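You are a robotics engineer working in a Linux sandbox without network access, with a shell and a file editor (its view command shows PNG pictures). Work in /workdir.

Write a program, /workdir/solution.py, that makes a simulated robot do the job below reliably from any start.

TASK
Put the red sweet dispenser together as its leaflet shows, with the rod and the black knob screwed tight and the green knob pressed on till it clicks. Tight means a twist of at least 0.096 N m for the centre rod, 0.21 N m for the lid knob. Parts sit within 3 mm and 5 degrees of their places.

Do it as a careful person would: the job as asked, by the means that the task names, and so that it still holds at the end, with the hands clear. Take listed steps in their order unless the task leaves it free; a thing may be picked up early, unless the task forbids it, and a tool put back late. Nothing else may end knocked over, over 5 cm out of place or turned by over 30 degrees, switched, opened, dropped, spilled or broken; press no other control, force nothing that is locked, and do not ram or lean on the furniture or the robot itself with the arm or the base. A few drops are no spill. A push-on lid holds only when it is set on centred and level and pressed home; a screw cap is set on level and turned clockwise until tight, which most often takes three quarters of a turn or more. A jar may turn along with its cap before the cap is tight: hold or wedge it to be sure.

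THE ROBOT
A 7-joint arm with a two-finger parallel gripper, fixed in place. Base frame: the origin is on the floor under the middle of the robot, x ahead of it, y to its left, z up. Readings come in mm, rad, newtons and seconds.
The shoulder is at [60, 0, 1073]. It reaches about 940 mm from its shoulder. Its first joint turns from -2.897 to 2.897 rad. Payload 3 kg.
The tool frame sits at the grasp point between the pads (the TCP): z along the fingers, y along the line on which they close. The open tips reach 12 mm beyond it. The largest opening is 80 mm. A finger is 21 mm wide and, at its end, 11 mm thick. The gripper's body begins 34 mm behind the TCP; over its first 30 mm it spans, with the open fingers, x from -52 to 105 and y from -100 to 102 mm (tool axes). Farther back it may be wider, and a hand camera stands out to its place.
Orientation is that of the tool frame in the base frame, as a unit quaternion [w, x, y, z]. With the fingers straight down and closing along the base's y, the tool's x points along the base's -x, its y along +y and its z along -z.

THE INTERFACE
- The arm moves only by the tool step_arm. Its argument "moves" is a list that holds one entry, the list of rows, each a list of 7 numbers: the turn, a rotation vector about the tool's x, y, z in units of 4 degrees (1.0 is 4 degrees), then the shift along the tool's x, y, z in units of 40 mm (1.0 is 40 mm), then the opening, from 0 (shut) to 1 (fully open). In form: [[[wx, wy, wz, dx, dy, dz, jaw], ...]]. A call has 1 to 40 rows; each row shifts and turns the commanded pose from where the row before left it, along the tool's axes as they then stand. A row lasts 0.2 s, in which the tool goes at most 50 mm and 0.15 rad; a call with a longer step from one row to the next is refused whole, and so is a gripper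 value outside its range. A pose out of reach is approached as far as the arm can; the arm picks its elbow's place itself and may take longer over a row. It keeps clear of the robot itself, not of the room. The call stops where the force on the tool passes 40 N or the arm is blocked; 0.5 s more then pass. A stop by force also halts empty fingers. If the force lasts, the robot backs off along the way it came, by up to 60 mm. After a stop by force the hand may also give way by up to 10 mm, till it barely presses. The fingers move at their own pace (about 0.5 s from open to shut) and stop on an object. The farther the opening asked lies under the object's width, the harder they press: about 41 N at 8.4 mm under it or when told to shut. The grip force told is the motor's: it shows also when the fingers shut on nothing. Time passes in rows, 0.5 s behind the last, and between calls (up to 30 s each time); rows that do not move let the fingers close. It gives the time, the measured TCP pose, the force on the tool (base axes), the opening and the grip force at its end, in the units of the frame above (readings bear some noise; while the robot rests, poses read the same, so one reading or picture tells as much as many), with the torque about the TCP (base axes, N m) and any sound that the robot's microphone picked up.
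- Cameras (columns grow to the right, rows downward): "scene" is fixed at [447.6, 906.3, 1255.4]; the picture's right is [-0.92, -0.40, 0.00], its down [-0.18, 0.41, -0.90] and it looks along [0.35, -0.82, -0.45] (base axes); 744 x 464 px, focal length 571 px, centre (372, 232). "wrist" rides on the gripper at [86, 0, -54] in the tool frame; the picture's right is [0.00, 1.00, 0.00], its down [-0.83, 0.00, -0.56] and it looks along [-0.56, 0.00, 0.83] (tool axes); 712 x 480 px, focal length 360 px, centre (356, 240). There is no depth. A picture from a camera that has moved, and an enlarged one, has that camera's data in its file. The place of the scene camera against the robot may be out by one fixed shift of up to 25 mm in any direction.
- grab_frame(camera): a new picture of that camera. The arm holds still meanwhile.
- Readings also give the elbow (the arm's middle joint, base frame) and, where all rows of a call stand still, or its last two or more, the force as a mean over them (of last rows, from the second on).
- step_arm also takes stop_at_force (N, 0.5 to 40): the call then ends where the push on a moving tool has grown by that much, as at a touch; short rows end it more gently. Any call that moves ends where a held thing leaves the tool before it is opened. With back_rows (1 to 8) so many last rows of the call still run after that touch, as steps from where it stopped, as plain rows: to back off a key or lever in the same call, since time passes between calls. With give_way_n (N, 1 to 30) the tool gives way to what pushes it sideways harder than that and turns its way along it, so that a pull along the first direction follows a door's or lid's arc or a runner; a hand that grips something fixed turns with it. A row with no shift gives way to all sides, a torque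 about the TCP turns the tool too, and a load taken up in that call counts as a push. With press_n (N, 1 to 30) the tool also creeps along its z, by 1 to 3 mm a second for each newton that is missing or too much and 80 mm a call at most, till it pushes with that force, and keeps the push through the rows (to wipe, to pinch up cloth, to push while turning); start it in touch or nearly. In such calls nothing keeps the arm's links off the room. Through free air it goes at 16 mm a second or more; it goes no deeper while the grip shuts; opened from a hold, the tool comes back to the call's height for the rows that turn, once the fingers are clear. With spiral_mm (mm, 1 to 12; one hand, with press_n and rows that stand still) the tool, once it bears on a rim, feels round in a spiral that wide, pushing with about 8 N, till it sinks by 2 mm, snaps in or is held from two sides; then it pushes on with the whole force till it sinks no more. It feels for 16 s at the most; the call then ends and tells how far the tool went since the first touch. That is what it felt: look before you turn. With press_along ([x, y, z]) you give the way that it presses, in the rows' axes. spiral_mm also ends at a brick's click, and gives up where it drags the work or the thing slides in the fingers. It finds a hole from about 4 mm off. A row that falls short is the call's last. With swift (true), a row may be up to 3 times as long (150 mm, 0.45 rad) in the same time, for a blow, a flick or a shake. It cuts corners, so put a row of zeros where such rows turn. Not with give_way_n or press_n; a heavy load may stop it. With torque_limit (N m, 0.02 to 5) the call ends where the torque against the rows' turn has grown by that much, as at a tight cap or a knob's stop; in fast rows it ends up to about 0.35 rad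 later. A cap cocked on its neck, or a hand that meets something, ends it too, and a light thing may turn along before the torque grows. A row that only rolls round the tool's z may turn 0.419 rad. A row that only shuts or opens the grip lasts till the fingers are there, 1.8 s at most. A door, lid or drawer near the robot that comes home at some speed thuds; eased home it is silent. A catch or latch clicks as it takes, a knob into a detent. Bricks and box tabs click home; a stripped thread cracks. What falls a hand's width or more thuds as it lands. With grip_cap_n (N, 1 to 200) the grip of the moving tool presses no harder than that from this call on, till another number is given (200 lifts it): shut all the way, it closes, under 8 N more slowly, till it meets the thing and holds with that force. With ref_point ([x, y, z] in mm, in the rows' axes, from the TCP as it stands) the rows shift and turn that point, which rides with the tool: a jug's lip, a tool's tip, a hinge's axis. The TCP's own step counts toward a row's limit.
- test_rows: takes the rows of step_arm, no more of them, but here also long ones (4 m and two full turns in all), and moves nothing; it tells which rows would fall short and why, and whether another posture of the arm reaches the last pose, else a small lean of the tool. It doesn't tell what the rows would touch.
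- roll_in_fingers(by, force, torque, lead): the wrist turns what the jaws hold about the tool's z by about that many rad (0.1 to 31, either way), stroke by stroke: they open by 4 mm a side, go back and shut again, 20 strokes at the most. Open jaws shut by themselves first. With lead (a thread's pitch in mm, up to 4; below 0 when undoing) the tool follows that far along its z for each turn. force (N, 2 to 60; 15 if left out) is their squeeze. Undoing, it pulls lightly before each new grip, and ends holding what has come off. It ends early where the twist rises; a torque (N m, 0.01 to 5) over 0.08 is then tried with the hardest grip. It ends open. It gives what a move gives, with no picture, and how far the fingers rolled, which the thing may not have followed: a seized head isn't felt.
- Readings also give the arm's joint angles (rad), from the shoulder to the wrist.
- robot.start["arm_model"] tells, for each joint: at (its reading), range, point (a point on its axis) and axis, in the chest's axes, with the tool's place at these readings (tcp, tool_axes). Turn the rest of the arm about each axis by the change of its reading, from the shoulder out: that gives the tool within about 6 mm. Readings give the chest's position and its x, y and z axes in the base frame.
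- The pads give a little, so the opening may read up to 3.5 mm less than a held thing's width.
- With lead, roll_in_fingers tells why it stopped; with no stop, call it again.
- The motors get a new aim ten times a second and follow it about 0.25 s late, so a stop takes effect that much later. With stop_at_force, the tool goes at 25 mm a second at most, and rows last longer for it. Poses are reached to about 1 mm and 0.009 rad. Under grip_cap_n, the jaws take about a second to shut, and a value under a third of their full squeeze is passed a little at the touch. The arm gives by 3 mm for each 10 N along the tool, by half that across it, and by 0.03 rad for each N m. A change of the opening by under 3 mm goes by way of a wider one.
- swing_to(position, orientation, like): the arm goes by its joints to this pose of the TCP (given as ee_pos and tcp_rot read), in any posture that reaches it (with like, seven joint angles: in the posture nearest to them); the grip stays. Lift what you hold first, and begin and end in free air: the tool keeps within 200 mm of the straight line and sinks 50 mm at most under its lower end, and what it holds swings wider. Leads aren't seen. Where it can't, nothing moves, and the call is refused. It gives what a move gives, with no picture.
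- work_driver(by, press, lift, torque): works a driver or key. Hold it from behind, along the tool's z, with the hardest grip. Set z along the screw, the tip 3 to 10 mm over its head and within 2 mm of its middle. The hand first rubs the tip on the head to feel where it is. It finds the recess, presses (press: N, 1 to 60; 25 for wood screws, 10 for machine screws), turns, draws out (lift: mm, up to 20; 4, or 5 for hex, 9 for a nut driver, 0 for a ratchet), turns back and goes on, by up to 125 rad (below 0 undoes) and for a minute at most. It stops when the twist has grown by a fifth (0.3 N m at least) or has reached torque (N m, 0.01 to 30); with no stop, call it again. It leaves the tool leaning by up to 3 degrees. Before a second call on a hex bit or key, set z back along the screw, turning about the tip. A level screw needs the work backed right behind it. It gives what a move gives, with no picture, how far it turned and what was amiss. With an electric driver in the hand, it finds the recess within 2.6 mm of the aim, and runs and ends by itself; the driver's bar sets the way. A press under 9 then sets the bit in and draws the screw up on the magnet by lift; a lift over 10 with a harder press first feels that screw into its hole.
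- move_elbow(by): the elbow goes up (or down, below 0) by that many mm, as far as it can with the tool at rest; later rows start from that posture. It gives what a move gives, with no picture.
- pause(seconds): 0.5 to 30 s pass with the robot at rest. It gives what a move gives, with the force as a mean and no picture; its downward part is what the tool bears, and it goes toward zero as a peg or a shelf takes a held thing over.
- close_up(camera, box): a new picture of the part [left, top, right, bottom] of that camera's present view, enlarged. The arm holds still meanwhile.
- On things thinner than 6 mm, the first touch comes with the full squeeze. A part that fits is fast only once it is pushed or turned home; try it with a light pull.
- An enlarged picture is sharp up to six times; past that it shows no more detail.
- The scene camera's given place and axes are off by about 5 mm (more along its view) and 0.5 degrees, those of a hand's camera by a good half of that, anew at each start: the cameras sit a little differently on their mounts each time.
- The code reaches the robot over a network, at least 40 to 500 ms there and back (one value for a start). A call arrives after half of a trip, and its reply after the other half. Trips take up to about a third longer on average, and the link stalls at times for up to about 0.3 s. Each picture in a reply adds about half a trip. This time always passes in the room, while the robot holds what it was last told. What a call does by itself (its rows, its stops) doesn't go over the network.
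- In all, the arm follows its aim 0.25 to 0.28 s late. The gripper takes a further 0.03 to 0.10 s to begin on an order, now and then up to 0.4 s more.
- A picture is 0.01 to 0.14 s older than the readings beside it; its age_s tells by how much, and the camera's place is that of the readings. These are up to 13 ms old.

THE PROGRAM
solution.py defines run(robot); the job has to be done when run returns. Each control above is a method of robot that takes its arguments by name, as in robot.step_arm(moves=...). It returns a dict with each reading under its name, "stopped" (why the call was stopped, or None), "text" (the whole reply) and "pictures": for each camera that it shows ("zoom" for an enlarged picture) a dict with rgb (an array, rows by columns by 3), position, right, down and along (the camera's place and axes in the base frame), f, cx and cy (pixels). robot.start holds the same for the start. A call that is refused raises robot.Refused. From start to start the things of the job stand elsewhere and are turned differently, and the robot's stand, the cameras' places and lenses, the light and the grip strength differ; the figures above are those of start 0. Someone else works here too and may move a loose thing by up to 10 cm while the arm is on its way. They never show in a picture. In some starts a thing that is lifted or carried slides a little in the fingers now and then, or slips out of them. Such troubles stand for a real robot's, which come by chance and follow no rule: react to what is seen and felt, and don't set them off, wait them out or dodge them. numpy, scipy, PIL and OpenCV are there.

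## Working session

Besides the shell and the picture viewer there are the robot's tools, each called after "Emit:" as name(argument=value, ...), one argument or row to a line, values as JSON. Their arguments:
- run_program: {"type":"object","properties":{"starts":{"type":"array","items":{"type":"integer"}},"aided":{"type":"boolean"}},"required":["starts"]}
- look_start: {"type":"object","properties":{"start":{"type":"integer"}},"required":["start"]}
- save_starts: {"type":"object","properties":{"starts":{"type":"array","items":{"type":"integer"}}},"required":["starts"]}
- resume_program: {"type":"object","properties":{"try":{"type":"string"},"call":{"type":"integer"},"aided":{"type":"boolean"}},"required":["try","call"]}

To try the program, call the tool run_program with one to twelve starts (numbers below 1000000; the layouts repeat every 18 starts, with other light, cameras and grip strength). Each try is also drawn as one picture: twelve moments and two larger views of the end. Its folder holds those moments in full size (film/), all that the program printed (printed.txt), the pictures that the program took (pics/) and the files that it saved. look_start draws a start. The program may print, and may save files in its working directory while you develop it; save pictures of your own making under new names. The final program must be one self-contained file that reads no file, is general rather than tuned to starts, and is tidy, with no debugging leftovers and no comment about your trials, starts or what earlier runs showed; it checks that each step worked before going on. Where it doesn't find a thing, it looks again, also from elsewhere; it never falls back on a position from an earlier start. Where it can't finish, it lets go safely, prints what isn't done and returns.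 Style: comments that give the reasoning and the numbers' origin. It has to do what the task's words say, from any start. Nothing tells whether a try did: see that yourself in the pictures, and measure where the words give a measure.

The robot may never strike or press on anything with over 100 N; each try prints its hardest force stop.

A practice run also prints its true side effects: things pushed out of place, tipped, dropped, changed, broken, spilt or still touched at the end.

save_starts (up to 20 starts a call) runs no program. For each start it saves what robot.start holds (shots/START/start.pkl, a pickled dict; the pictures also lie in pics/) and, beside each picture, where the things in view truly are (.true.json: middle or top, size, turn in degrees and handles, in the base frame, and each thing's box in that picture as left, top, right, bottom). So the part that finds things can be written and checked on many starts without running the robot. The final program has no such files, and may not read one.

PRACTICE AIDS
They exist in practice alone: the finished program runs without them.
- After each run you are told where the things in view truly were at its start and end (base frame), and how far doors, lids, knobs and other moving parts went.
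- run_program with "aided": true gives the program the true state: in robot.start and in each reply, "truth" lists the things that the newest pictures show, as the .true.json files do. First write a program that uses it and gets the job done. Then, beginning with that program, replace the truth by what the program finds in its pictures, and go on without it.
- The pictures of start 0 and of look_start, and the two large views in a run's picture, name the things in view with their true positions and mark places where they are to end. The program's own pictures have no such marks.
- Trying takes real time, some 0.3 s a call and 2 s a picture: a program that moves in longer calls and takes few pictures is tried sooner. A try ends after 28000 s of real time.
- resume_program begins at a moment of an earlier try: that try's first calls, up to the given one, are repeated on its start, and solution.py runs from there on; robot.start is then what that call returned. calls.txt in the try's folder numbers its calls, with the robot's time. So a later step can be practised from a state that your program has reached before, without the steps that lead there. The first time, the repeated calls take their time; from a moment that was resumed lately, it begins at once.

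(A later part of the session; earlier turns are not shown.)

```bash
cd /workdir; cat src/a_geometry.py src/b_vision.py
```

```text
"""Puts the sweet dispenser together in the order of its leaflet.

Each thing has a small model of its edges and its bulk. The edges are fitted to
the hand camera's pictures: on the table, in the fingers and in the finished
place. The bulk is what the hand is planned around. Lengths are in mm, angles
in rad unless named otherwise, and poses are 4 x 4 matrices in the base frame.
"""
import itertools

import cv2
import numpy as np
from scipy.optimize import least_squares
from scipy.spatial.transform import Rotation

DEG = np.pi / 180
UP = np.array([0.0, 0.0, 1.0])


class Setback(Exception):
    """A step didn't work; it is tried again from what is seen then."""


# ---------------------------------------------------------------- poses

def frame(position=(0, 0, 0), rotation=np.eye(3)):
    pose = np.eye(4)
    pose[:3, :3], pose[:3, 3] = rotation, position
    return pose


def shift(x=0.0, y=0.0, z=0.0):
    return frame((x, y, z))


def turn(x=0.0, y=0.0, z=0.0):
    return frame(rotation=cv2.Rodrigues(np.array([x, y, z], float))[0])


def inverse(pose):
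    return frame(-pose[:3, :3].T @ pose[:3, 3], pose[:3, :3].T)


def carry(pose, points):
    return np.asarray(points, float) @ pose[:3, :3].T + pose[:3, 3]


def nudge(six):
    return shift(*six[:3]) @ turn(*six[3:])


def rotvec(pose):
    return Rotation.from_matrix(pose[:3, :3]).as_rotvec()


def length(vectors):
    return np.linalg.norm(vectors, axis=-1)


def unit(vectors):
    return vectors / (length(vectors)[..., None] + 1e-12)


def wrap(angle):
    return (angle + np.pi) % (2 * np.pi) - np.pi


def heading(pose):
    return np.arctan2(pose[1, 0], pose[0, 0])


def tilt(pose):
    return np.arccos(np.clip(pose[2, 2], -1, 1))


def apart(a, b):
    return length(a[:3, 3] - b[:3, 3])


def swing(a, b):
    """The shortest turn that takes direction a to direction b."""
    axis = np.cross(a, b)
    return turn(*unit(axis) * np.arctan2(length(axis), np.dot(a, b)))


DOWN = turn(y=np.pi)    # fingers down, camera on the robot's side


def hand(yaw, lean=0.0):
    """A downward tool; with lean its fingers point away from the camera's side."""
    return turn(z=yaw) @ DOWN @ turn(y=-lean)


# ---------------------------------------------------------------- shapes

def arc(radius, z, x=0.0, y=0.0, span=(0, 360)):
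    """Points and tangents of a level circle, or of a part of it."""
    count = max(16, int(radius * (span[1] - span[0]) * DEG / 1.5))
    a = np.linspace(*span, count, endpoint=False) * DEG
    return (np.c_[x + radius * np.cos(a), y + radius * np.sin(a), np.full(count, z)],
            np.c_[-np.sin(a), np.cos(a), np.zeros(count)])


def line(a, b, step=1.5):
    a, b = np.array(a, float), np.array(b, float)
    count = max(2, int(length(b - a) / step))
    along = (np.arange(count) + 0.5) / count
    return a + along[:, None] * (b - a), np.tile(unit(b - a), (count, 1))


def spoke(degrees, r0, r1, z):
    c, s = np.cos(degrees * DEG), np.sin(degrees * DEG)
    return line((r0 * c, r0 * s, z), (r1 * c, r1 * s, z))


def outline(*corners):
    return [line(a, b) for a, b in zip(corners, corners[1:] + corners[:1])]


class Shape:
    """A thing in its own frame, whose origin is the middle of its foot.

    edges: its sharp edges. tubes: round solids (inner radius, outer radius,
    bottom, top). boxes: solids (low corner, high corner). walls: round sides
    whose outline shows (radius, bottom, radius, top). core: points inside it,
    which show its colour from any side.
    """

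    def __init__(self, edges=(), tubes=(), boxes=(), walls=(), colour=None, core=(),
                 opaque=True):
        self.points = np.vstack([np.zeros((0, 3))] + [e[0] for e in edges])
        self.tangents = np.vstack([np.zeros((0, 3))] + [e[1] for e in edges])
        self.tubes, self.boxes, self.walls = tubes, np.array(boxes, float), walls
        self.colour, self.opaque = colour, opaque
        self.core = np.vstack([np.zeros((0, 3))] + [e[0][::4] for e in core])
        self.hull = np.vstack([self.points[::4]] + [arc(outer, z)[0][::4] for _, outer, *ends in tubes
                                                    for z in np.linspace(*ends, 3)])
        self.middle = np.array([0, 0, self.hull[:, 2].max(initial=0) / 2])
        self.radius = length(self.hull - self.middle).max(initial=0)

    def edges(self, eye, most):
        """Of about `most` points on edges and side outlines, those that can be seen from eye."""
        points, tangents = [self.points], [self.tangents]
        for r0, z0, r1, z1 in self.walls:
            away = length(eye[:2])
            if away > 1.2 * max(r0, r1):
                for side in (-1, 1):
                    a = np.arctan2(eye[1], eye[0]) + side * np.arccos(r1 / away)
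                    c, s = np.cos(a), np.sin(a)
                    p, t = line((r0 * c, r0 * s, z0), (r1 * c, r1 * s, z1))
                    points.append(p)
                    tangents.append(t)
        every = 1 + sum(map(len, points)) // most
        points, tangents = np.vstack(points)[::every], np.vstack(tangents)[::every]
        seen = ~self.hides(points, eye)
        return points[seen], tangents[seen]

    def hides(self, points, eye, skin=0.4):
        """Which points have this solid between them and eye."""
        hidden = np.zeros(len(points), bool)
        if not self.opaque:
            return hidden
        ray = eye - points
        ray[abs(ray) < 1e-9] = 1e-9

        def slab(axis, low, high):
            t = (np.array([[low + skin], [high - skin]]) - points[:, axis]) / ray[:, axis]
            return t.min(0), t.max(0)

        def barrel(radius):
            a, b = (ray[:, :2] ** 2).sum(1), (ray[:, :2] * points[:, :2]).sum(1)
            root = np.sqrt(np.maximum(b * b - a * ((points[:, :2] ** 2).sum(1) - radius ** 2), 0))
            return (-b - root) / a, (-b + root) / a

        def common(*spans):
            return (np.max([s[0] for s in spans], 0).clip(0),
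                    np.min([s[1] for s in spans], 0).clip(max=1))

        for inner, outer, bottom, top in self.tubes:
            enter, leave = common(slab(2, bottom, top), barrel(outer - skin))
            bore = barrel(inner + skin)
            hidden |= (enter < leave) & ~((inner > 0) & (bore[0] <= enter) & (leave <= bore[1]))
        for low, high in self.boxes:
            enter, leave = common(*(slab(k, low[k], high[k]) for k in range(3)))
            hidden |= enter < leave
        return hidden

    def distance(self, points):
        """How far each point is from the solid (below 0 inside it)."""
        def beyond(*excess):
            return (np.sqrt(sum(np.maximum(e, 0) ** 2 for e in excess))
                    + np.minimum(np.maximum.reduce(excess), 0))

        x, y, z = np.moveaxis(points, -1, 0)
        radius = np.hypot(x, y)
        found = [beyond(np.maximum(inner - radius, radius - outer) if inner else radius - outer,
                        np.maximum(bottom - z, z - top))
                 for inner, outer, bottom, top in self.tubes]
        found += [beyond(*(np.maximum(a - v, v - b) for a, v, b in zip(low, (x, y, z), high)))
                  for low, high in self.boxes]
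        return np.minimum.reduce(found)


# All sizes below were measured in enlarged pictures taken from several sides.
# The dispenser's frame has x away from the chute and the side box towards -y.
STUD_TOP = 110.5
PIN = (0.0, -93.7)
TRAY_RING = (-109.0, 0.0)
BASE = Shape(
    edges=[arc(58.8, 102.7), arc(56.5, 103.4), arc(54.5, 101.3), arc(48.8, 94.5),
           arc(3, STUD_TOP), arc(3.75, 70.8, *PIN),
           arc(27.5, 12.4, *TRAY_RING), arc(30.6, 12.3, *TRAY_RING),
           arc(22.2, 65.6, span=(155, 205)), spoke(155, 23, 41, 65.6), spoke(205, 23, 41, 65.6)],
    tubes=[(0, 65.7, 0, 11), (0, 58.8, 0, 65.6), (48.8, 58.8, 65, 94.5), (54.5, 58.8, 94, 101.6),
           (56, 58.8, 101, 103), (0, 5.5, 65, 102), (0, 3.3, 102, STUD_TOP)],
    boxes=[((-19, -112, 0), (19, -55, 60)), ((-146, -37, 0), (-55, 37, 6)),
           ((-83, -19, 44), (-55, 19, 60)), ((-2.5, -96, 60), (2.5, -91, 71))],
    colour="red",
    core=[arc(50, 100), arc(52, 20), arc(35, 50), arc(15, 3, *TRAY_RING), arc(10, 30, 0, -98),
          arc(12, 50, 0, -75), arc(10, 10, 0, -98)])

# The table top, and in its frame the shelving at its right edge and the wall behind.
TABLE = Shape(edges=outline((-300, -410, 0), (300, -410, 0), (300, 410, 0), (-300, 410, 0)),
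              boxes=[((-300, -410, -40), (300, 410, 0))])
SHELVING = Shape(boxes=[((-177, -900, 28), (320, -416, 67)), ((-179, -900, 28), (-167, -416, 143)),
                        ((-119, -900, 348), (320, -416, 465)), ((305, -900, 0), (500, 900, 900))])

# The leaflet is an A3 card that leans back from its lower edge; its stand fills the room behind.
LEAFLET_LEAN = 28 * DEG
LEAFLET = Shape(edges=outline((0, -210, 0), (0, 210, 0), (0, 210, 297), (0, -210, 297)),
                boxes=[((0, -210, 0), (100, 210, 297))])
BOARD = Shape(edges=outline((-85, -30, 12), (85, -30, 12), (85, 30, 12), (-85, 30, 12)),
              boxes=[((-85, -30, 0), (85, 30, 12))], colour="wood",
              core=[line((-78, y, 9), (78, y, 9)) for y in (-20, 20)])

GEAR = Shape(edges=[arc(12, 20), arc(6, 20), arc(37.6, 5)],
             tubes=[(6, 36, 0, 5), (6, 12, 0, 20)], walls=[(12, 5, 12, 20)],
             colour="yellow", core=[arc(30, 3), arc(18, 3)])
WHEEL = Shape(edges=[arc(18, 26), arc(12.5, 26), arc(45, 14), arc(45, 0)],
              tubes=[(12.5, 45, 0, 14), (12.5, 18, 0, 26)], walls=[(18, 14, 18, 26)],
              colour="white", core=[arc(43, 13), arc(15.2, 25)])
# The guard's plate spans 240 degrees; in its place the gap faces +x.
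GUARD = Shape(edges=[arc(24, 15), arc(18.6, 15), arc(48, 3, span=(60, 300)),
                     spoke(60, 25, 48, 3), spoke(300, 25, 48, 3)],
              tubes=[(18.6, 48, 0, 3), (18.6, 24, 0, 15)], walls=[(24, 3, 24, 15)],
              colour="blue", core=[arc(38, 2, span=(66, 294)), arc(21.3, 14)])
ROD = Shape(edges=[arc(9, 100.5), arc(9, 0), arc(3, 127.5)],
            tubes=[(0, 9, 0, 100.5), (0, 3.9, 100.5, 127.5)],
            walls=[(9, 0, 9, 100.5), (3.9, 100.5, 3.9, 126)])
DRUM = Shape(edges=[arc(54, 110), arc(51, 110), arc(54, 0), arc(51, 0)],
             tubes=[(51, 54, 0, 110)], opaque=False)
LID = Shape(edges=[arc(19.6, 24), arc(4.4, 24), arc(58.7, 10), arc(59, 0)],
            tubes=[(0, 59, 0, 10), (0, 19.6, 0, 24)], walls=[(19.6, 10, 19.6, 24)],
            colour="red", core=[arc(50, 8), arc(30, 8)])
BLACK_KNOB = Shape(edges=[arc(15, 20), arc(15, 0)], tubes=[(0, 15, 0, 20)],
                   walls=[(15, 0, 15, 20)], colour="black", core=[arc(10, 17), arc(10, 6)])
GREEN_KNOB = Shape(edges=[arc(17, 24), arc(17, 0)], tubes=[(0, 17, 0, 24)],
                   walls=[(17, 0, 17, 24)], colour="green", core=[arc(12, 21), arc(12, 8)])
CUP = Shape(edges=[arc(27.3, 34), arc(25.6, 34), arc(25, 0)],
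            tubes=[(25, 26.5, 0, 34), (0, 25, 0, 2)], walls=[(25, 0, 27.3, 34)])


# ---------------------------------------------------------------- seeing

# The hand camera's nominal place on the tool; columns: right, down, along.
MOUNT = frame((86.1, 0, -53.7), [[0, -0.8269, -0.5624], [1, 0, 0], [0, -0.5624, 0.8269]])
DIRECTIONS = 8      # edge directions that a search tells apart


def finger_boxes(opening):
    """Pad, slanted stem and root of both fingers, as corner points in the tool frame."""
    sections = [(11, 0, 11), (-8, 0, 14), (-27, 14, 27), (-36, 14, 27)]     # z, inner y, outer y
    return [np.array([(x, side * (opening / 2 + y), z) for z, *ys in pair for y in ys
                      for x in (-10.5, 10.5)])
            for side in (-1, 1) for pair in zip(sections, sections[1:])]


class View:
    """One picture. error is the camera's offset on its mount, shared by all its pictures."""

    def __init__(self, picture, error, opening=None):
        axes = np.array([picture[k] for k in ("right", "down", "along")], float).T
        self.given = frame(picture["position"], Rotation.from_matrix(axes).as_matrix())
        self.error, self.f = error, picture["f"]
        self.centre = np.array([picture["cx"], picture["cy"]]) - 0.5
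        self.image = cv2.GaussianBlur(picture["rgb"].astype(np.float32), (0, 0), 1.0)
        self.tool = self.given @ inverse(MOUNT)
        self.free = np.zeros(self.image.shape[:2], np.uint8)
        self.free[4:-4, 4:-4] = 1
        self.cache = {}
        if opening is not None:
            for corners in finger_boxes(opening):
                # 1 mm more all round covers what the finger's model leaves out.
                corners = corners + np.sign(corners - corners.mean(0))
                hull = cv2.convexHull(self.project(carry(self.tool, corners)).astype(np.int32))
                cv2.fillConvexPoly(self.free, hull, 0)

    @property
    def pose(self):
        return self.given @ nudge(self.error)

    @property
    def eye(self):
        return self.pose[:3, 3]

    def project(self, points, pose=None):
        local = carry(inverse(self.pose if pose is None else pose), points)
        return local[..., :2] / np.maximum(local[..., 2:], 1.0) * self.f + self.centre

    def scale(self, point):
        """Pixels for each mm at this point."""
        return self.f / max(carry(inverse(self.pose), point)[2], 30.0)

    def pixels(self, points):
        """Row and column of each point; those outside land on the masked border."""
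        u, v = self.project(points.reshape(-1, 3)).T.reshape(2, *points.shape[:-1]) + 0.5
        rows, columns = self.free.shape
        return v.clip(0, rows - 1).astype(int), u.clip(0, columns - 1).astype(int)

    def shows(self, points):
        return self.free[self.pixels(points)] > 0

    def normals(self, points, tangents):
        along = unit(self.project(points + 0.2 * tangents) - self.project(points))
        return np.c_[along[:, 1], -along[:, 0]]

    def edge_maps(self, slack):
        """For each direction, how clear an edge (0 to 1) lies within slack pixels."""
        if "edges" not in self.cache:
            gx, gy = (cv2.Sobel(self.image, cv2.CV_32F, *d, scale=1 / 8) for d in ((1, 0), (0, 1)))
            xx, yy, xy = (gx * gx).sum(2), (gy * gy).sum(2), (gx * gy).sum(2)
            contrast = np.hypot(xx - yy, 2 * xy) / (self.image.mean(2) + 40) ** 2
            # Grain and soft shadows change by under 1.5 % a pixel, the drum's rim by 4 %.
            strength = contrast ** 2 / (contrast ** 2 + 0.02 ** 4)
            angle = np.arctan2(2 * xy, xx - yy)
            self.cache["edges"] = [
                (255 * strength * np.cos(angle - 2 * np.pi * k / DIRECTIONS).clip(0) ** 2)
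                .astype(np.uint8) for k in range(DIRECTIONS)]
        disc = cv2.getStructuringElement(cv2.MORPH_ELLIPSE, (2 * slack + 1,) * 2)
        if slack not in self.cache:
            maps = np.array([cv2.dilate(m, disc) for m in self.cache["edges"]], np.float32)
            # Clutter has edges in all directions; a true edge has none across it.
            across = np.roll(maps, DIRECTIONS // 2, 0)
            self.cache[slack] = (maps - 0.4 * across).clip(0).astype(np.uint8)
        return self.cache[slack]

    def colour(self, name):
        """Where the picture has this colour. Ratios of channels outlast changes of light."""
        if name not in self.cache:
            red, green, blue = np.moveaxis(np.log(self.image + 4), 2, 0)
            a, b = red - green, blue - green
            table = (a < -0.07) & (a > -0.3) & (b - a > 0.02) & (b < 0.1) & (self.free > 0)
            light = green - np.median(green[table] if table.mean() > 0.03 else green)
            grey = (abs(a + 0.05) < 0.17) & (abs(b) < 0.2)
            self.cache.update(
                red=(a > 0.42) & (abs(b) < 0.3), yellow=(a > 0) & (a < 0.5) & (b < -0.62),
                wood=(a > 0.08) & (a < 0.42) & (b < -0.18) & (b > -0.7),
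                blue=(a < -0.3) & (b > 0.24), green=(a < -0.32) & (b < -0.22),
                white=grey & (light > 0.1), black=grey & (light < -0.33))
        return self.cache[name]


def unhidden(points, eye, hiders):
    seen = np.ones(len(points), bool)
    for shape, pose in hiders:
        seen &= ~shape.hides(carry(inverse(pose), points), carry(inverse(pose), eye))
    return seen


def thinned(count, most):
    return np.linspace(0, count - 1, min(count, most)).astype(int)


def visible_edges(shape, pose, view, hiders=(), most=400):
    """Up to `most` edge points (own frame) that face the view, and their normals in it."""
    points, tangents = shape.edges(carry(inverse(pose), view.eye), 2 * most)
    chosen = thinned(len(points), most)
    chosen = chosen[unhidden(carry(pose, points[chosen]), view.eye, hiders)]
    points, tangents = points[chosen], tangents[chosen]
    return points, view.normals(carry(pose, points), tangents @ pose[:3, :3].T)


def colour_share(shape, pose, views, shifts, hiders=(), most=24):
    """How much of the thing would have its colour at each shift from pose."""
    if not shape.colour:
        return np.ones(len(shifts))
    coloured, sampled = np.zeros(len(shifts)), np.zeros(len(shifts))
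    core = carry(pose, shape.core[thinned(len(shape.core), most)])
    for view in views:
        at = view.pixels(core[unhidden(core, view.eye, hiders)] + shifts[:, None])
        coloured += (view.colour(shape.colour)[at] * view.free[at]).sum(1)
        sampled += view.free[at].sum(1)
    return coloured / np.maximum(sampled, 1)


def match(shape, pose, views, shifts=np.zeros((1, 3)), slack=0.0, hiders=(), most=400):
    """How well (0 to 1) edges and colour agree with the thing at each shift from pose.

    slack is how far, in mm, an edge may be off.
    """
    found, sought = np.zeros(len(shifts)), np.zeros(len(shifts))
    for view in views:
        points, normals = visible_edges(shape, pose, view, hiders, most)
        maps = view.edge_maps(int(np.clip(round(slack * view.scale(pose[:3, 3])), 1, 8)))
        kind = np.rint(np.arctan2(normals[:, 1], normals[:, 0]) / np.pi * DIRECTIONS).astype(int)
        at = view.pixels(carry(pose, points) + shifts[:, None])
        free = view.free[at]
        found += (maps[(kind % DIRECTIONS, *at)] * free).sum(1) / 255
        sought += free.sum(1)
    # A thing of which little shows must not score high by chance.
    score = found / np.maximum(sought, 0.3 * min(most, len(shape.points)))
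    return score * colour_share(shape, pose, views, shifts, hiders, most // 4)


def grid(radius, step, first=(1, 0, 0), second=(0, 1, 0)):
    steps = np.arange(-(radius // step), radius // step + 1) * step
    a, b = (g.reshape(-1, 1) for g in np.meshgrid(steps, steps))
    return a * np.array(first) + b * np.array(second)


def best_match(shape, poses, views, shifts, slack, hiders=(), most=120):
    """The best of these poses under these shifts: (score, pose)."""
    best = (0.0, poses[0])
    for pose in poses:
        scores = match(shape, pose, views, shifts, slack, hiders, most)
        if scores.max() > best[0]:
            # With slack the best shifts form a plateau; its middle is the answer.
            top = shifts[scores.argmax()]
            plateau = (scores > 0.97 * scores.max()) & (length(shifts - top) < 3 * slack + 0.1)
            best = (scores.max(), shift(*shifts[plateau].mean(0)) @ pose)
    return best


def nearest_edges(view, at, normals, window):
    """From each pixel in `at`, the signed distance to the edge along its normal, and a weight."""
    steps = np.arange(-np.ceil(window) - 1, np.ceil(window) + 1.1, 0.5)
    across = (at[:, None] + normals[:, None] * steps[:, None]).astype(np.float32)
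    along = np.c_[-normals[:, 1], normals[:, 0]].astype(np.float32)[:, None]
    profile = sum(cv2.remap(view.image, across + k * along, None, cv2.INTER_LINEAR)
                  for k in (-1, 0, 1)) / 3
    slope = length(profile[:, 2:] - profile[:, :-2])
    left, mid, right = slope[:, :-2], slope[:, 1:-1], slope[:, 2:]
    contrast = mid / (profile.mean((1, 2))[:, None] + 40)
    peaks = (mid >= left) & (mid > right)
    merit = peaks * np.sqrt(contrast) * np.exp(-(steps[2:-2] / window) ** 2)
    i, k = np.arange(len(at)), merit.argmax(1)
    fine = (left[i, k] - right[i, k]) / (left[i, k] - 2 * mid[i, k] + right[i, k] - 1e-9) / 4
    weight = peaks[i, k] * contrast[i, k] ** 4 / (contrast[i, k] ** 4 + 0.02 ** 4)
    return steps[2:-2][k] + fine.clip(-0.25, 0.25), weight


def fit(shape, pose, views, spread, hiders=(), windows=(2.0, 1.5, 1.0, 0.8, 0.6, 0.6),
        camera_spread=None):
    """The pose near `pose` at which the model's edges lie on those of the pictures.

    spread: how far each shift (mm) and turn (degrees) of the thing's own frame
    may be off; 0 keeps it. With camera_spread the camera's offset is fitted too.
    """
    units = np.array([1, 1, 1, DEG, DEG, DEG])
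    sigma = np.r_[spread * units, np.zeros(6) if camera_spread is None else camera_spread * units]
    loose = np.flatnonzero(sigma)
    x = np.r_[np.zeros(6), views[0].error]
    for window in windows:
        normal, pull = np.diag(np.ones(len(loose))), -x[loose] / sigma[loose]
        for view in views:
            now = pose @ nudge(x[:6])
            points, normals = visible_edges(shape, now, view, hiders)
            seen = view.shows(carry(now, points))
            points, normals = points[seen], normals[seen]
            if len(points) < 8:
                continue

            def pixels(y):
                return view.project(carry(pose @ nudge(y[:6]), points), view.given @ nudge(y[6:]))

            at, reach = pixels(x), max(window * view.scale(now[:3, 3]), 1.5)
            miss, weight = nearest_edges(view, at, normals, reach)
            # Neighbouring points share their errors, so each counts as good to 1.5 pixels only.
            weight = weight / (1 + (miss / (0.4 * reach)) ** 2) ** 2 / 1.5 ** 2
            slopes = np.array([((pixels(x + 0.01 * sigma * (np.arange(12) == k)) - at) * normals)
                               .sum(1) * 100 for k in loose])
            normal += (slopes * weight) @ slopes.T
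            pull += (slopes * weight) @ miss
        x[loose] += np.linalg.solve(normal, pull) * sigma[loose]
        views[0].error[:] = x[6:]
    return pose @ nudge(x[:6])


def search(shape, attitudes, views, spots):
    """Rough poses of the thing standing at these spots in any of these attitudes, best first.

    Its outline is taken to stay the same within a tile of 56 mm.
    """
    found = {}
    for attitude in attitudes:
        likely = spots[colour_share(shape, attitude, views, spots) > 0.3]
        for tile in np.unique(np.rint(likely[:, :2] / 56), axis=0):
            pose = shift(*tile * 56, spots[0, 2]) @ attitude
            seeing = [v for v in views if v.shows(pose[:3, 3] + grid(28, 28)).any()]
            best = best_match(shape, [pose], seeing, grid(28, 3.5), 2.3, most=64)
            found[tuple(tile)] = max(best, found.get(tuple(tile), best), key=lambda f: f[0])
    return [pose for score, pose in sorted(found.values(), key=lambda f: -f[0]) if score > 0.1]


CAMERA_SPREAD = np.array([3, 3, 3, 0.4, 0.4, 0.4])      # mm and degrees, from the data sheet


def calibrate(site, views):
    """Fits the dispenser's pose and the camera's offset on its mount to the same pictures.

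    The rim has several edges close together, which a fit from afar would mix
    up. So each picture is first matched by itself, and the offset that explains
    their disagreement is the start for the common fit.
    """
    error = views[0].error
    marks = BASE.points[::15]
    seen = []
    for view in views:
        poses = [site @ shift(z=z) @ turn(z=yaw * DEG) for z in range(-8, 9, 2) for yaw in (-2, 0, 2)]
        _, pose = best_match(BASE, poses, [view], grid(8, 1), 0.5, most=200)
        pose = fit(BASE, pose, [view], np.array([2, 2, 2, 0, 0, 1.5]), windows=(1.5, 1.2, 1, 0.8))
        shown = marks[view.shows(carry(pose, marks))]
        seen.append((view, shown, view.project(carry(pose, shown))))
    sigma = np.r_[5, 5, 2, 1e-3, 1e-3, 2, CAMERA_SPREAD] * np.tile([1, 1, 1, DEG, DEG, DEG], 2)

    def misses(x):
        return np.concatenate([x / sigma] + [
            (view.project(carry(site @ nudge(x[:6]), shown), view.given @ nudge(x[6:])) - at).ravel()
            for view, shown, at in seen])

    x = least_squares(misses, np.r_[np.zeros(6), error], x_scale=sigma, loss="soft_l1").x
    error[:] = x[6:]
    site = shift(*carry(site, x[:3])) @ turn(z=heading(site) + x[5])
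    return fit(BASE, site, views, np.array([3, 3, 2, 0, 0, 1]), camera_spread=CAMERA_SPREAD,
               windows=(1.2, 1.0, 0.8, 0.8, 0.6, 0.6))
```

```bash
cd /workdir; cat src/c_arm.py src/d_plan.py
```

```text
# ---------------------------------------------------------------- moving

def partway(a, b, share):
    return shift(*(b[:3, 3] - a[:3, 3]) * share) @ a @ turn(*rotvec(inverse(a) @ b) * share)


def between(a, b, step, turn_step):
    """Poses on the straight way from a to b, without a."""
    count = max(1, int(np.ceil(max(apart(a, b) / step,
                                   length(rotvec(inverse(a) @ b)) / turn_step))))
    return [partway(a, b, k / count) for k in range(1, count + 1)]


class Arm:
    """The robot's controls in terms of poses.

    Rows go on from the commanded pose, which the robot doesn't tell. The tool
    sticks up to 1 mm to either side of it, so `aim` averages the readings.
    """

    def __init__(self, robot):
        self.robot = robot
        self.error = np.zeros(6)        # of the hand camera on its mount
        self.offset = np.zeros(3)       # of the pose readings against the camera's places
        self.take(robot.start)
        self.jaw = 0.0 if robot.start["grip_force"] > 5 else min(self.width / 80, 1.0)

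    def take(self, reply, goal=None):
        """Notes a reply; goal is the commanded pose where that is known."""
        w, x, y, z = reply["tcp_rot"]
        self.pose = frame(reply["ee_pos"] + self.offset,
                          Rotation.from_quat([x, y, z, w]).as_matrix())
        self.reply, self.width = reply, reply["grip_width"]
        self.force = np.array(reply.get("mean force", reply["force"]))
        if goal is None:
            self.aim, self.samples = self.pose, 0
        else:
            self.samples += 1
            self.aim = partway(goal, self.pose, max(1 / self.samples, 0.25))
        return reply

    def rows(self, poses):
        changes = [inverse(a) @ b for a, b in zip([self.aim] + poses, poses)]
        return [np.r_[rotvec(c) / (4 * DEG), c[:3, 3] / 40, self.jaw].tolist() for c in changes]

    def follow(self, poses, step=40.0, turn_step=0.13, rest=0, **options):
        """Goes through these poses, then rests for some rows; tells whether it got there."""
        poses = [p for a, b in zip([self.aim] + poses, poses) for p in between(a, b, step, turn_step)]
        poses += poses[-1:] * rest
        while poses:
            now, poses = poses[:40], poses[40:]
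            reply = self.robot.step_arm(moves=[self.rows(now)], **options)
            whole = not reply["stopped"] and "out of reach" not in reply["text"]
            self.take(reply, now[-1] if whole and "press_n" not in options else None)
            if not whole:
                return False
        return True

    def grip(self, opening):
        self.jaw = float(np.clip(opening / 80, 0, 1))
        self.follow([self.aim])

    def look(self, point=None, radius=0.0):
        """A picture of the hand camera, enlarged to the ball round point if there is one."""
        if point is None:
            picture = self.robot.grab_frame(camera="wrist")["pictures"]["wrist"]
        else:
            lens = self.robot.start["pictures"]["wrist"]
            size = np.array(lens["rgb"].shape[1::-1])
            *across, depth = carry(inverse(self.pose @ MOUNT @ nudge(self.error)), point)
            scale = lens["f"] / max(depth, 1)
            half = size / 2 * np.clip(2 * radius * scale / size[1], 1 / 6, 1)
            middle = np.clip(np.array(across) * scale + size / 2, half, size - half)
            box = np.rint(np.r_[middle - half, middle + half]).astype(int).tolist()
            picture = self.robot.close_up(camera="wrist", box=box)["pictures"]["zoom"]
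        view = View(picture, self.error, self.width)
        # Everything is measured by the camera, so its idea of the tool's place counts.
        change = view.tool[:3, 3] - self.pose[:3, 3]
        self.offset, self.aim, self.pose = self.offset + change, shift(*change) @ self.aim, view.tool
        return view


# ---------------------------------------------------------------- planning

SHOULDER = np.array([60.0, 0.0, 1073.0])
# From the arm model of robot.start: shoulder to elbow, elbow to wrist, the
# wrist's offset from the tool's axis, and the TCP's distance from that offset.
UPPER_ARM, FOREARM, WRIST_OFFSET, HAND_LENGTH = 326.6, 392.8, 88.0, 207.0
ROLL_LIMITS = (-3.648, 2.077)       # the last joint; 0 has the camera on the robot's side
ROLL_MIDDLE = sum(ROLL_LIMITS) / 2


def dot(a, b):
    return (a * b).sum(-1, keepdims=True)


def posture(poses):
    """For tool poses: elbow, wrist, last joint's angle, and whether the arm reaches them.

    The elbow is taken to stay up. The wrist's place depends on the forearm's
    direction, and that on the wrist's place; a few rounds settle both.
    """
    x, z = poses[:, :3, 0], poses[:, :3, 2]
    wrist = flange = poses[:, :3, 3] - HAND_LENGTH * z
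    for _ in range(4):
        span = length(wrist - SHOULDER)[:, None]
        out = unit((wrist - SHOULDER) * (1, 1, 0))
        rise = np.arcsin((wrist - SHOULDER)[:, 2:] / span)
        lift, drop = (np.arccos(np.clip((a * a + span * span - b * b) / (2 * a * span), -1, 1))
                      for a, b in ((UPPER_ARM, FOREARM), (FOREARM, UPPER_ARM)))
        elbow = SHOULDER + UPPER_ARM * (out * np.cos(rise + lift) + UP * np.sin(rise + lift))
        pitch = rise - drop - 12.1 * DEG        # the forearm is cranked at the elbow
        side = np.cross(UP, out)
        hinge = np.cross(out * np.cos(pitch) + UP * np.sin(pitch), z)
        bend = dot(hinge, side)
        # With a straight wrist the hinge is undefined, and the elbow gives way instead.
        offset = unit(np.cross(z, hinge * np.tanh(bend / 0.1) + 0.05 * side))
        wrist = flange - WRIST_OFFSET * offset
    roll = np.arctan2(dot(np.cross(x, offset), z), -dot(x, offset))[:, 0]
    roll = ROLL_MIDDLE + wrap(roll - ROLL_MIDDLE)
    # 11 mm short of a straight arm, and 0.15 to 0.25 rad inside the joints' limits.
    reached = ((span[:, 0] < UPPER_ARM + FOREARM - 11) & (span[:, 0] > 240) & (bend[:, 0] > -0.4)
               & (roll > ROLL_LIMITS[0] + 0.25) & (roll < ROLL_LIMITS[1] - 0.25))
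    return elbow, wrist, roll, reached


def skin(low, high, step, gap):
    """Points on the faces of a box, each with the gap that it has to keep."""
    axes = [np.linspace(a, b, int(np.ceil((b - a) / step)) + 1) for a, b in zip(low, high)]
    points = np.stack(np.meshgrid(*axes), -1).reshape(-1, 3)
    points = points[((points == low) | (points == high)).any(1)]
    return np.c_[points, np.full(len(points), gap)]


# The hand in the tool frame, from the data sheet and pictures: its body, the box on
# its back, the camera and its bracket, the plug on its side, and the round last links.
HAND = np.vstack(
    [skin((-23, -102, -46), (23, 102, -34), 13, 2), skin((-32, -102, -100), (32, 102, -46), 22, 5),
     skin((-52, -19, -98), (-32, 19, -50), 13, 5), skin((79, -14, -82), (109, 14, -50), 16, 5),
     skin((-32, -104, -150), (32, 104, -100), 35, 8)]
    + [(x, 0, -100 + 0.4 * (x - 30), 22) for x in (45, 60, 75)]
    + [(0, 0, z, radius) for z, radius in ((-125, 50), (-150, 52), (-180, 60), (-215, 62),
                                           (-250, 62))])


def hand_points(opening):
    """The hand with its fingers at this opening."""
    fingers = [np.c_[a + t * (b - a), np.zeros(len(a))] for corners in finger_boxes(opening)
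               for a, b in [(corners[:4], corners[4:])] for t in (0, 0.33, 0.67, 1)]
    middles = [(f[::2] + f[1::2]) / 2 for f in fingers]
    return np.vstack([HAND] + fingers + middles)


def clearance(poses, points, obstacles):
    """For each tool pose, how near (mm) the points on the tool and the forearm come to anything.

    Out of reach counts as deep inside.
    """
    poses = np.array(poses)
    elbow, wrist, _, reached = posture(poses)
    nearest = np.full(len(poses), -1e3)
    poses, elbow, wrist = poses[reached], elbow[reached, None], wrist[reached, None]
    placed = points[:, :3] @ poses[:, :3, :3].transpose(0, 2, 1) + poses[:, None, :3, 3]
    placed = np.hstack([placed, wrist + np.linspace(0, 1, 8)[:, None] * (elbow - wrist)])
    gaps = np.r_[points[:, 3], np.full(8, 75.0)]
    nearest[reached] = np.min([(shape.distance(carry(inverse(pose), placed)) - gaps).min(1)
                               for shape, pose in obstacles], 0)
    return nearest


def bearing(point):
    return np.arctan2(point[1] - SHOULDER[1], point[0] - SHOULDER[0])


def polar(pose):
    """Bearing, radius and height about the shoulder, and yaw (unwrapped), pitch and roll."""
    point = pose[:3, 3]
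    yaw, pitch, roll = Rotation.from_matrix((pose @ DOWN)[:3, :3]).as_euler("ZYX")
    yaw = wrap(yaw - bearing(point) + ROLL_MIDDLE) - ROLL_MIDDLE
    return np.array([bearing(point), length((point - SHOULDER)[:2]), point[2], yaw, pitch, roll])


def unpolar(values):
    angle, radius, height, yaw, pitch, roll = values
    return (shift(*SHOULDER[:2]) @ turn(z=angle) @ shift(radius, 0, height) @ turn(z=yaw)
            @ turn(y=pitch) @ turn(x=roll) @ DOWN)


def route(start, goal, points, obstacles, room=20.0):
    """Poses from start to goal, or None. The way is as low as `room` mm of air allow.

    Going round the shoulder keeps the way in reach and the last joint inside its range.
    """
    a, b = polar(start), polar(goal)
    ways = [[a, b]]
    for rise, radius in itertools.product((0, 30, 60, 100, 150, 220), (1e3, 680, 560, 440)):
        ups = [np.r_[p[:2], max(a[2], b[2]) + rise, p[3:]] for p in (a, b)]
        ins = [np.r_[p[0], min(p[1], radius), p[2:]] for p in ups]
        ways += [[a, ups[0], *ins, ups[1], b], [a, *ins, b]][:1 + (radius < max(a[1], b[1]))]
    at_ends = clearance([start, goal], points, obstacles)
    best, best_shortfall = None, np.inf
    for way in ways:
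        poses = []
        for p, q in zip(way, way[1:]):
            count = int(np.ceil(length((q - p) * (max(p[1], q[1]), 1, 1, 170, 250, 250)) / 20))
            poses += [unpolar(p + (q - p) * k / count) for k in range(1, count + 1)]
        if not poses:
            return [goal]
        places = np.array(poses)[:, :3, 3]
        # Near the two ends there can't be more room than they have themselves.
        ends = np.min([c - 2 + 0.2 * length(places - end[:3, 3])
                       for c, end in zip(at_ends, (start, goal))], 0)
        found = clearance(poses, points, obstacles)
        shortfall = (np.minimum(ends, room) - found).max()
        if shortfall <= 0:
            return poses
        if shortfall < best_shortfall and (found > np.minimum(ends, 3)).all():
            best, best_shortfall = poses, shortfall
    return best
```

```bash
cd /workdir; cat src/e_scene.py
```

```text
# ---------------------------------------------------------------- knowing where things are

TABLE_HEIGHT = 740.0    # a usual table; only the first guess, the pictures give the true height
BOARD_TOP = 12.0
LEVEL, FREE = np.array([3, 3, 0, 0, 0, 4]), np.array([4, 4, 4, 6, 6, 4])    # spreads for fit


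class Part:
    """A part of the dispenser.

    width: the thickness of what the fingers grip; floor: the height on the part
    that their tips stay above; wall: the radius of the wall, if that is gripped.
    seat: its foot's place on the dispenser; entry: the height at which its foot
    first meets the dispenser. torque: what it is screwed to. sure: the lowest
    match that counts as seeing it.
    """

    def __init__(self, name, shape, width, floor, seat, entry, wall=0.0, torque=0.0, sure=0.6):
        self.name, self.shape, self.width, self.floor, self.wall = name, shape, width, floor, wall
        self.seat, self.entry, self.torque, self.sure = shift(*seat), entry, torque, sure


ROD_TOP = 231.5
PARTS = [
    Part("gear", GEAR, 24, 5, (0, 0, 65.7), STUD_TOP),
    Part("wheel", WHEEL, 36, 14, (0, 0, 70.7), STUD_TOP),
    Part("guard", GUARD, 48, 3, (0, 0, 87.5), STUD_TOP),
    Part("rod", ROD, 18, 84, (0, 0, 104), STUD_TOP, torque=0.14, sure=0.45),
    Part("drum", DRUM, 3, 93, (0, 0, 94.5), 103.4, wall=52.5, sure=0.45),
    Part("lid", LID, 39, 10, (0, 0, 200), ROD_TOP),
    Part("black knob", BLACK_KNOB, 30, 1, (0, 0, 224), ROD_TOP, torque=0.28),
    Part("green knob", GREEN_KNOB, 34, 4, (*PIN, 60), 71.5),
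    Part("cup", CUP, 54, 15, (TRAY_RING[0] - 1.5, 0, 6), 12.4),
]


def spins(step, span=360):
    return [turn(z=a * DEG) for a in np.arange(-span / 2, span / 2 + (span < 360), step)]


def upright(shape, height=0.0):
    """The attitudes in which a thing can stand: only the guard and the board aren't round."""
    turns = spins(20) if shape is GUARD else spins(6, 180) if shape is BOARD else [np.eye(4)]
    return [shift(z=height) @ t for t in turns]


def spread(shape, sizes):
    return sizes * np.r_[np.ones(5), shape in (GUARD, BOARD)]


class Scene:
    """What is known of the table and the things on it, and the ways of looking at them."""

    def __init__(self, arm):
        self.arm = arm
        self.places = {}        # shape: pose, for all that isn't in the hand or in the dispenser
        self.fitted = []        # the parts that are in their places
        self.load = None        # (shape, pose in the tool frame) of what the hand holds

    @property
    def site(self):
        return self.places[BASE]

    def things(self, *but):
        known = list(self.places.items()) + [(p.shape, self.site @ p.seat) for p in self.fitted]
        return [thing for thing in known if thing[0] not in but]

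    def hiders(self, *but):
        held = [(self.load[0], self.arm.pose @ self.load[1])] if self.load else []
        return self.things(TABLE, SHELVING, *but) + [h for h in held if h[0] not in but]

    def go(self, goal):
        """Moves through free air; half as fast with a load."""
        points = hand_points(max(self.arm.width, 80 * self.arm.jaw))
        if self.load:
            hull = carry(self.load[1], self.load[0].hull)
            points = np.vstack([points, np.c_[hull, np.zeros(len(hull))]])
        poses = route(self.arm.aim, goal, points, self.things())
        if poses is None:
            raise Setback("there is no free way")
        if not self.arm.follow(poses if self.load else poses[::-2][::-1], 45, 0.14, rest=1):
            raise Setback(self.arm.reply["stopped"] or "the arm fell short")

    # ---- where to look from

    def vantages(self, targets, distances):
        """Tool poses with 25 mm of air that have one of the targets just above the fingers."""
        poses = np.array([shift(*target) @ hand(bearing(target) + yaw * DEG, lean * DEG)
                          @ shift(*-carry(MOUNT, (0, -0.1 * distance, distance)))
                          for target in targets for distance in distances
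                          for yaw in (-70, -35, 0, 35, 70) for lean in (-25, -12, 0, 15)])
        return poses[clearance(poses, hand_points(80), self.things()) > 25]

    def sees(self, tool, points, *but):
        x, y, depth = carry(inverse(tool @ MOUNT), points).T
        framed = (abs(x) < 0.9 * depth) & (y > -0.6 * depth) & (y < 0.25 * depth)
        return framed & unhidden(points, carry(tool, MOUNT[:3, 3]), self.things(TABLE, *but))

    def effort(self, poses):
        """The way to these poses in mm, with a turn of 1 rad taken as 100 mm."""
        here = polar(self.arm.aim)
        return np.array([length((polar(p) - here) * (600, 1, 1, 100, 100, 100)) for p in poses])

    def table_spots(self, step):
        """Points on the free part of the table."""
        spots = self.places[TABLE][:3, 3] + grid(510, step)
        spots = spots[TABLE.distance(carry(inverse(self.places[TABLE]), spots)) < 1]
        for shape in (BASE, LEAFLET):
            if shape in self.places:
                spots = spots[shape.distance(carry(inverse(self.places[shape]), spots + 5 * UP)) > 8]
        return spots

    def survey(self):
        """Pictures that between them show nearly every spot of the table twice."""
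        self.arm.grip(80)
        spots = self.table_spots(40) + 10 * UP
        targets = self.table_spots(170)
        poses = self.vantages(targets + np.random.uniform(-40, 40, targets.shape) * (1, 1, 0),
                              (300, 420))
        seen = np.array([self.sees(p, spots) & (length(spots - carry(p, MOUNT[:3, 3])) < 520)
                         for p in poses])
        wanted, views = np.where(seen.any(0), 3.0, 0), []
        while len(views) < 6 and (seen @ wanted).max() > 0.06 * len(spots):
            k = np.argmax(seen @ wanted * (1 - self.effort(poses) / 2500))
            self.go(poses[k])
            views.append(self.arm.look())
            wanted[seen[k]] = np.where(wanted[seen[k]] > 1, 1, 0)
            seen[length(poses[:, :3, 3] - poses[k, :3, 3]) < 100] = False
        return views

    def look_at(self, shape, pose, others=(), distance=230):
        """Goes to where the thing shows best, from another side than in the other views."""
        middle = carry(pose, shape.middle)
        points = carry(pose, shape.hull[thinned(len(shape.hull), 40)])
        poses = self.vantages([middle], (distance + shape.radius / 2, 1.4 * distance))
        if not len(poses):
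            raise Setback("there is no place to look from")
        rays = np.array([carry(p, MOUNT[:3, 3]) for p in poses]) - middle
        merit = (np.array([self.sees(p, points, shape).mean() for p in poses])
                 - self.effort(poses) / 2500 - length(rays) / 800)
        for view in others:
            merit += np.minimum(length(unit(rays) - unit(view.eye - middle)), 0.5)
        self.go(poses[merit.argmax()])

    # ---- the dispenser and the furniture

    def reddest(self, views):
        """Where a column of the dispenser's size would be red in all views."""
        column = Shape(colour="red", core=[arc(r, z) for r in (25, 50) for z in (15, 45, 75, 95)])
        spots = (*SHOULDER[:2], TABLE_HEIGHT) + grid(900, 12)
        spots = spots[length((spots - SHOULDER)[:, :2]) < 900]
        return spots[np.prod([colour_share(column, np.eye(4), [view], spots, most=80)
                              for view in views], 0).argmax()]

    def find_dispenser(self):
        """Finds the dispenser from a high, drawn-in pose; returns the picture."""
        self.places = {TABLE: shift(600, 0, TABLE_HEIGHT + 140)}    # stands for all that is unknown
        scene = [View(self.arm.robot.start["pictures"]["scene"], np.zeros(6))]
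        first = bearing(self.reddest(scene))
        for angle in [first, first, 0.0, 0.8, -0.8]:
            self.go(unpolar([angle, 400, TABLE_HEIGHT + 330, 0, 0, 0]))
            view = self.arm.look()
            poses = [shift(*self.reddest(scene + [view]))]
            score, site = best_match(BASE, [poses[0] @ s for s in spins(5)], [view], grid(42, 3), 2)
            if score > 0.55:
                self.places = {BASE: fit(BASE, site, [view], LEVEL, windows=(4, 3, 2, 2))}
                return view
            scene = []
        raise Setback("the dispenser isn't to be seen")

    def find_furniture(self, views):
        """The dispenser faces the table's front, and the leaflet stands somewhere behind it."""
        _, table = best_match(TABLE, [self.site @ s for s in spins(2, 40)], views, grid(200, 6), 4,
                              most=200)
        table = fit(TABLE, table, views, np.array([6, 6, 0, 0, 0, 2]), windows=(6, 4, 3))
        self.places[TABLE] = self.places[SHELVING] = table
        cards = [self.site @ shift(170) @ s @ turn(y=LEAFLET_LEAN) for s in spins(2, 40)]
        score, card = best_match(LEAFLET, cards, views, grid(200, 6), 4, most=200)
        if score > 0.6:
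            self.places[LEAFLET] = fit(LEAFLET, card, views, FREE / 2, windows=(6, 4, 3))

    def measure_dispenser(self):
        """Close pictures from five sides give its pose and the camera's offset on the hand."""
        views = []
        for yaw, lean, back, height in [(0, -20, 30, 220), (85, 0, 0, 140), (0, 0, 0, 140),
                                        (-85, 0, 0, 140), (0, 25, 0, 160)]:
            goal = (shift(*self.site[:3, 3]) @ turn(z=bearing(self.site[:3, 3]))
                    @ shift(-back, 0, height) @ hand(yaw * DEG, lean * DEG))
            if clearance([goal], hand_points(80), self.things())[0] > 10:
                self.go(goal)
                views.append(self.arm.look())
                if len(views) == 1:
                    self.places[BASE] = best_match(BASE, [self.site @ s for s in spins(2, 16)],
                                                   views, grid(15, 1.5), 1)[1]
        for _ in range(2):
            self.places[BASE] = calibrate(self.site, views)
        scores = [match(BASE, self.site, [view], slack=0.5)[0] for view in views]
        LOG("calibrated", show(self.site), self.arm.error[:3], self.arm.error[3:] / DEG, np.array(scores))
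        if len(views) < 4 or min(scores) < 0.6:
            raise Setback("the pictures of the dispenser don't agree")
        self.places[TABLE][2, 3] = self.site[2, 3]
        return views

    def track_dispenser(self, views, doubt=0.0):
        """It stands loose. A new pose has to match better than the old by `doubt`."""
        hiders = self.hiders(BASE)
        before = match(BASE, self.site, views, slack=0.5, hiders=hiders)[0]
        site = self.site
        if before < 0.4:
            rough = [site @ s for s in spins(4, 64)]
            site = best_match(BASE, rough, views, grid(111, 3), 2, self.hiders(BASE, *(p.shape for p in self.fitted)))[1]
        site = best_match(BASE, [site @ s for s in spins(1.5, 6)], views, grid(4, 0.5), 0.4, hiders, 300)[1]
        site = fit(BASE, site, views, np.array([1, 1, 0, 0, 0, 0.7]), hiders, (1, 0.8, 0.6, 0.6))
        after = match(BASE, site, views, slack=0.5, hiders=hiders)[0]
        LOG("  site %.2f -> %.2f" % (before, after), show(inverse(self.site) @ site)[[0, 1, 5]])
        if after > max(before + doubt, 0.4):
            self.places[BASE] = site

    # ---- loose things

    def is_free(self, shape, pose):
        """Whether the thing could be there without reaching into another."""
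        points = carry(pose, np.vstack([shape.hull, shape.middle]))
        return all(other.distance(carry(inverse(place), points)).min() > -5
                   for other, place in self.things(shape))

    def candidates(self, shape, views, near=None):
        """(match, pose) of the likeliest places where the thing stands, best first."""
        spots = self.table_spots(8)
        if near is not None:
            spots = spots[length((spots - near[:3, 3])[:, :2]) < 125]
        rough = search(shape, upright(shape), views, spots) if shape is not ROD else []
        if shape not in (BOARD, DRUM) and BOARD in self.places:
            board = self.places[BOARD]
            on_board = spots[BOARD.distance(carry(inverse(board), spots)) < 1]
            rough = search(shape, upright(shape, BOARD_TOP), views, on_board)[:3] + rough
        found, hiders = [], self.hiders(shape)
        for pose in itertools.islice((p for p in rough if self.is_free(shape, p)), 7):
            turns = spins(5, 20) if shape in (GUARD, BOARD) else [np.eye(4)]
            pose = best_match(shape, [pose @ t for t in turns], views, grid(7.5, 1.5), 1.2, hiders)[1]
            pose = fit(shape, pose, views, spread(shape, LEVEL), hiders, (2.5, 2, 1.5))
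            found.append((match(shape, pose, views, slack=1.2, hiders=hiders)[0], pose))
        return sorted(found, key=lambda f: -f[0])

    def note_all(self, views):
        """Notes every loose thing. Those with a colour come first: they can't be mistaken."""
        loose = [p.shape for p in PARTS if p not in self.fitted]
        for shape in sorted([BOARD] + loose, key=lambda s: (s.colour is None, s is BLACK_KNOB)):
            found = self.candidates(shape, views)
            LOG("  noted", NAMES[shape], [(round(s, 2), show(inverse(self.site) @ p)[:3].round().tolist()) for s, p in found[:2]])
            if found and found[0][0] > 0.35:
                self.places[shape] = found[0][1]
            else:
                self.places.pop(shape, None)

    def rest_pose(self, shape, pose, views):
        """The match and pose of a free fit; a thing that stands level on something is held to that."""
        hiders = self.hiders(shape)
        pose = fit(shape, pose, views, spread(shape, FREE), hiders, (3, 2, 1.5, 1, 0.8, 0.6))
        LOG("  free", show(inverse(self.site) @ pose))
        for height in self.site[2, 3] + np.array([0, BOARD_TOP]):
            if tilt(pose) < 6 * DEG and abs(pose[2, 3] - height) < 3:
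                pose = shift(*pose[:2, 3], height) @ turn(z=heading(pose))
                pose = fit(shape, pose, views, spread(shape, LEVEL), hiders)
        return match(shape, pose, views, slack=0.7, hiders=hiders)[0], pose

    def any_attitude(self, shape, pose, views):
        """The best match near pose with the thing's axis pointing any way."""
        middle = carry(pose, shape.middle)
        axes = [turn(z=a) @ turn(y=slant) for slant in np.arange(0, 181, 15) * DEG
                for a in np.linspace(0, 2 * np.pi, max(1, int(24 * np.sin(slant))), endpoint=False)]
        shifts = np.vstack([grid(12, 3) + z * UP for z in range(-6, 16, 3)])
        poses = [shift(*middle) @ axis @ shift(*-shape.middle) for axis in axes]
        return self.rest_pose(shape, best_match(shape, poses, views, shifts, 2, most=60)[1], views)

    def inspect(self, part):
        """Measures the part from two sides; tells whether it was found near its last place."""
        shape, pose = part.shape, self.places[part.shape]
        self.arm.grip(80)
        self.look_at(shape, pose)
        views = [self.arm.look()]
        found = self.candidates(shape, views, pose)
        stayed = match(shape, pose, views, grid(4, 1), 1.2, self.hiders(shape)).max()
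        if found and found[0][0] > stayed + 0.1:
            pose = self.places[shape] = found[0][1]
        self.look_at(shape, pose, views)
        views.append(self.arm.look(carry(pose, shape.middle), shape.radius + 25))
        pose = best_match(shape, [pose], views, grid(8, 1), 1.0, self.hiders(shape))[1]
        score, pose = self.rest_pose(shape, pose, views)
        if score < part.sure + 0.15:
            score, pose = max((score, pose), self.any_attitude(shape, pose, views), key=lambda f: f[0])
        LOG("inspect", part.name, round(stayed, 2), round(score, 2), show(inverse(self.site) @ pose))
        if score > part.sure:
            self.places[shape] = pose
        return score > part.sure

    def locate(self, part):
        for _ in range(3):
            for _ in range(2):
                if part.shape in self.places and self.inspect(part):
                    return self.places[part.shape]
            self.note_all(self.survey())
        raise Setback("it isn't to be seen")
```

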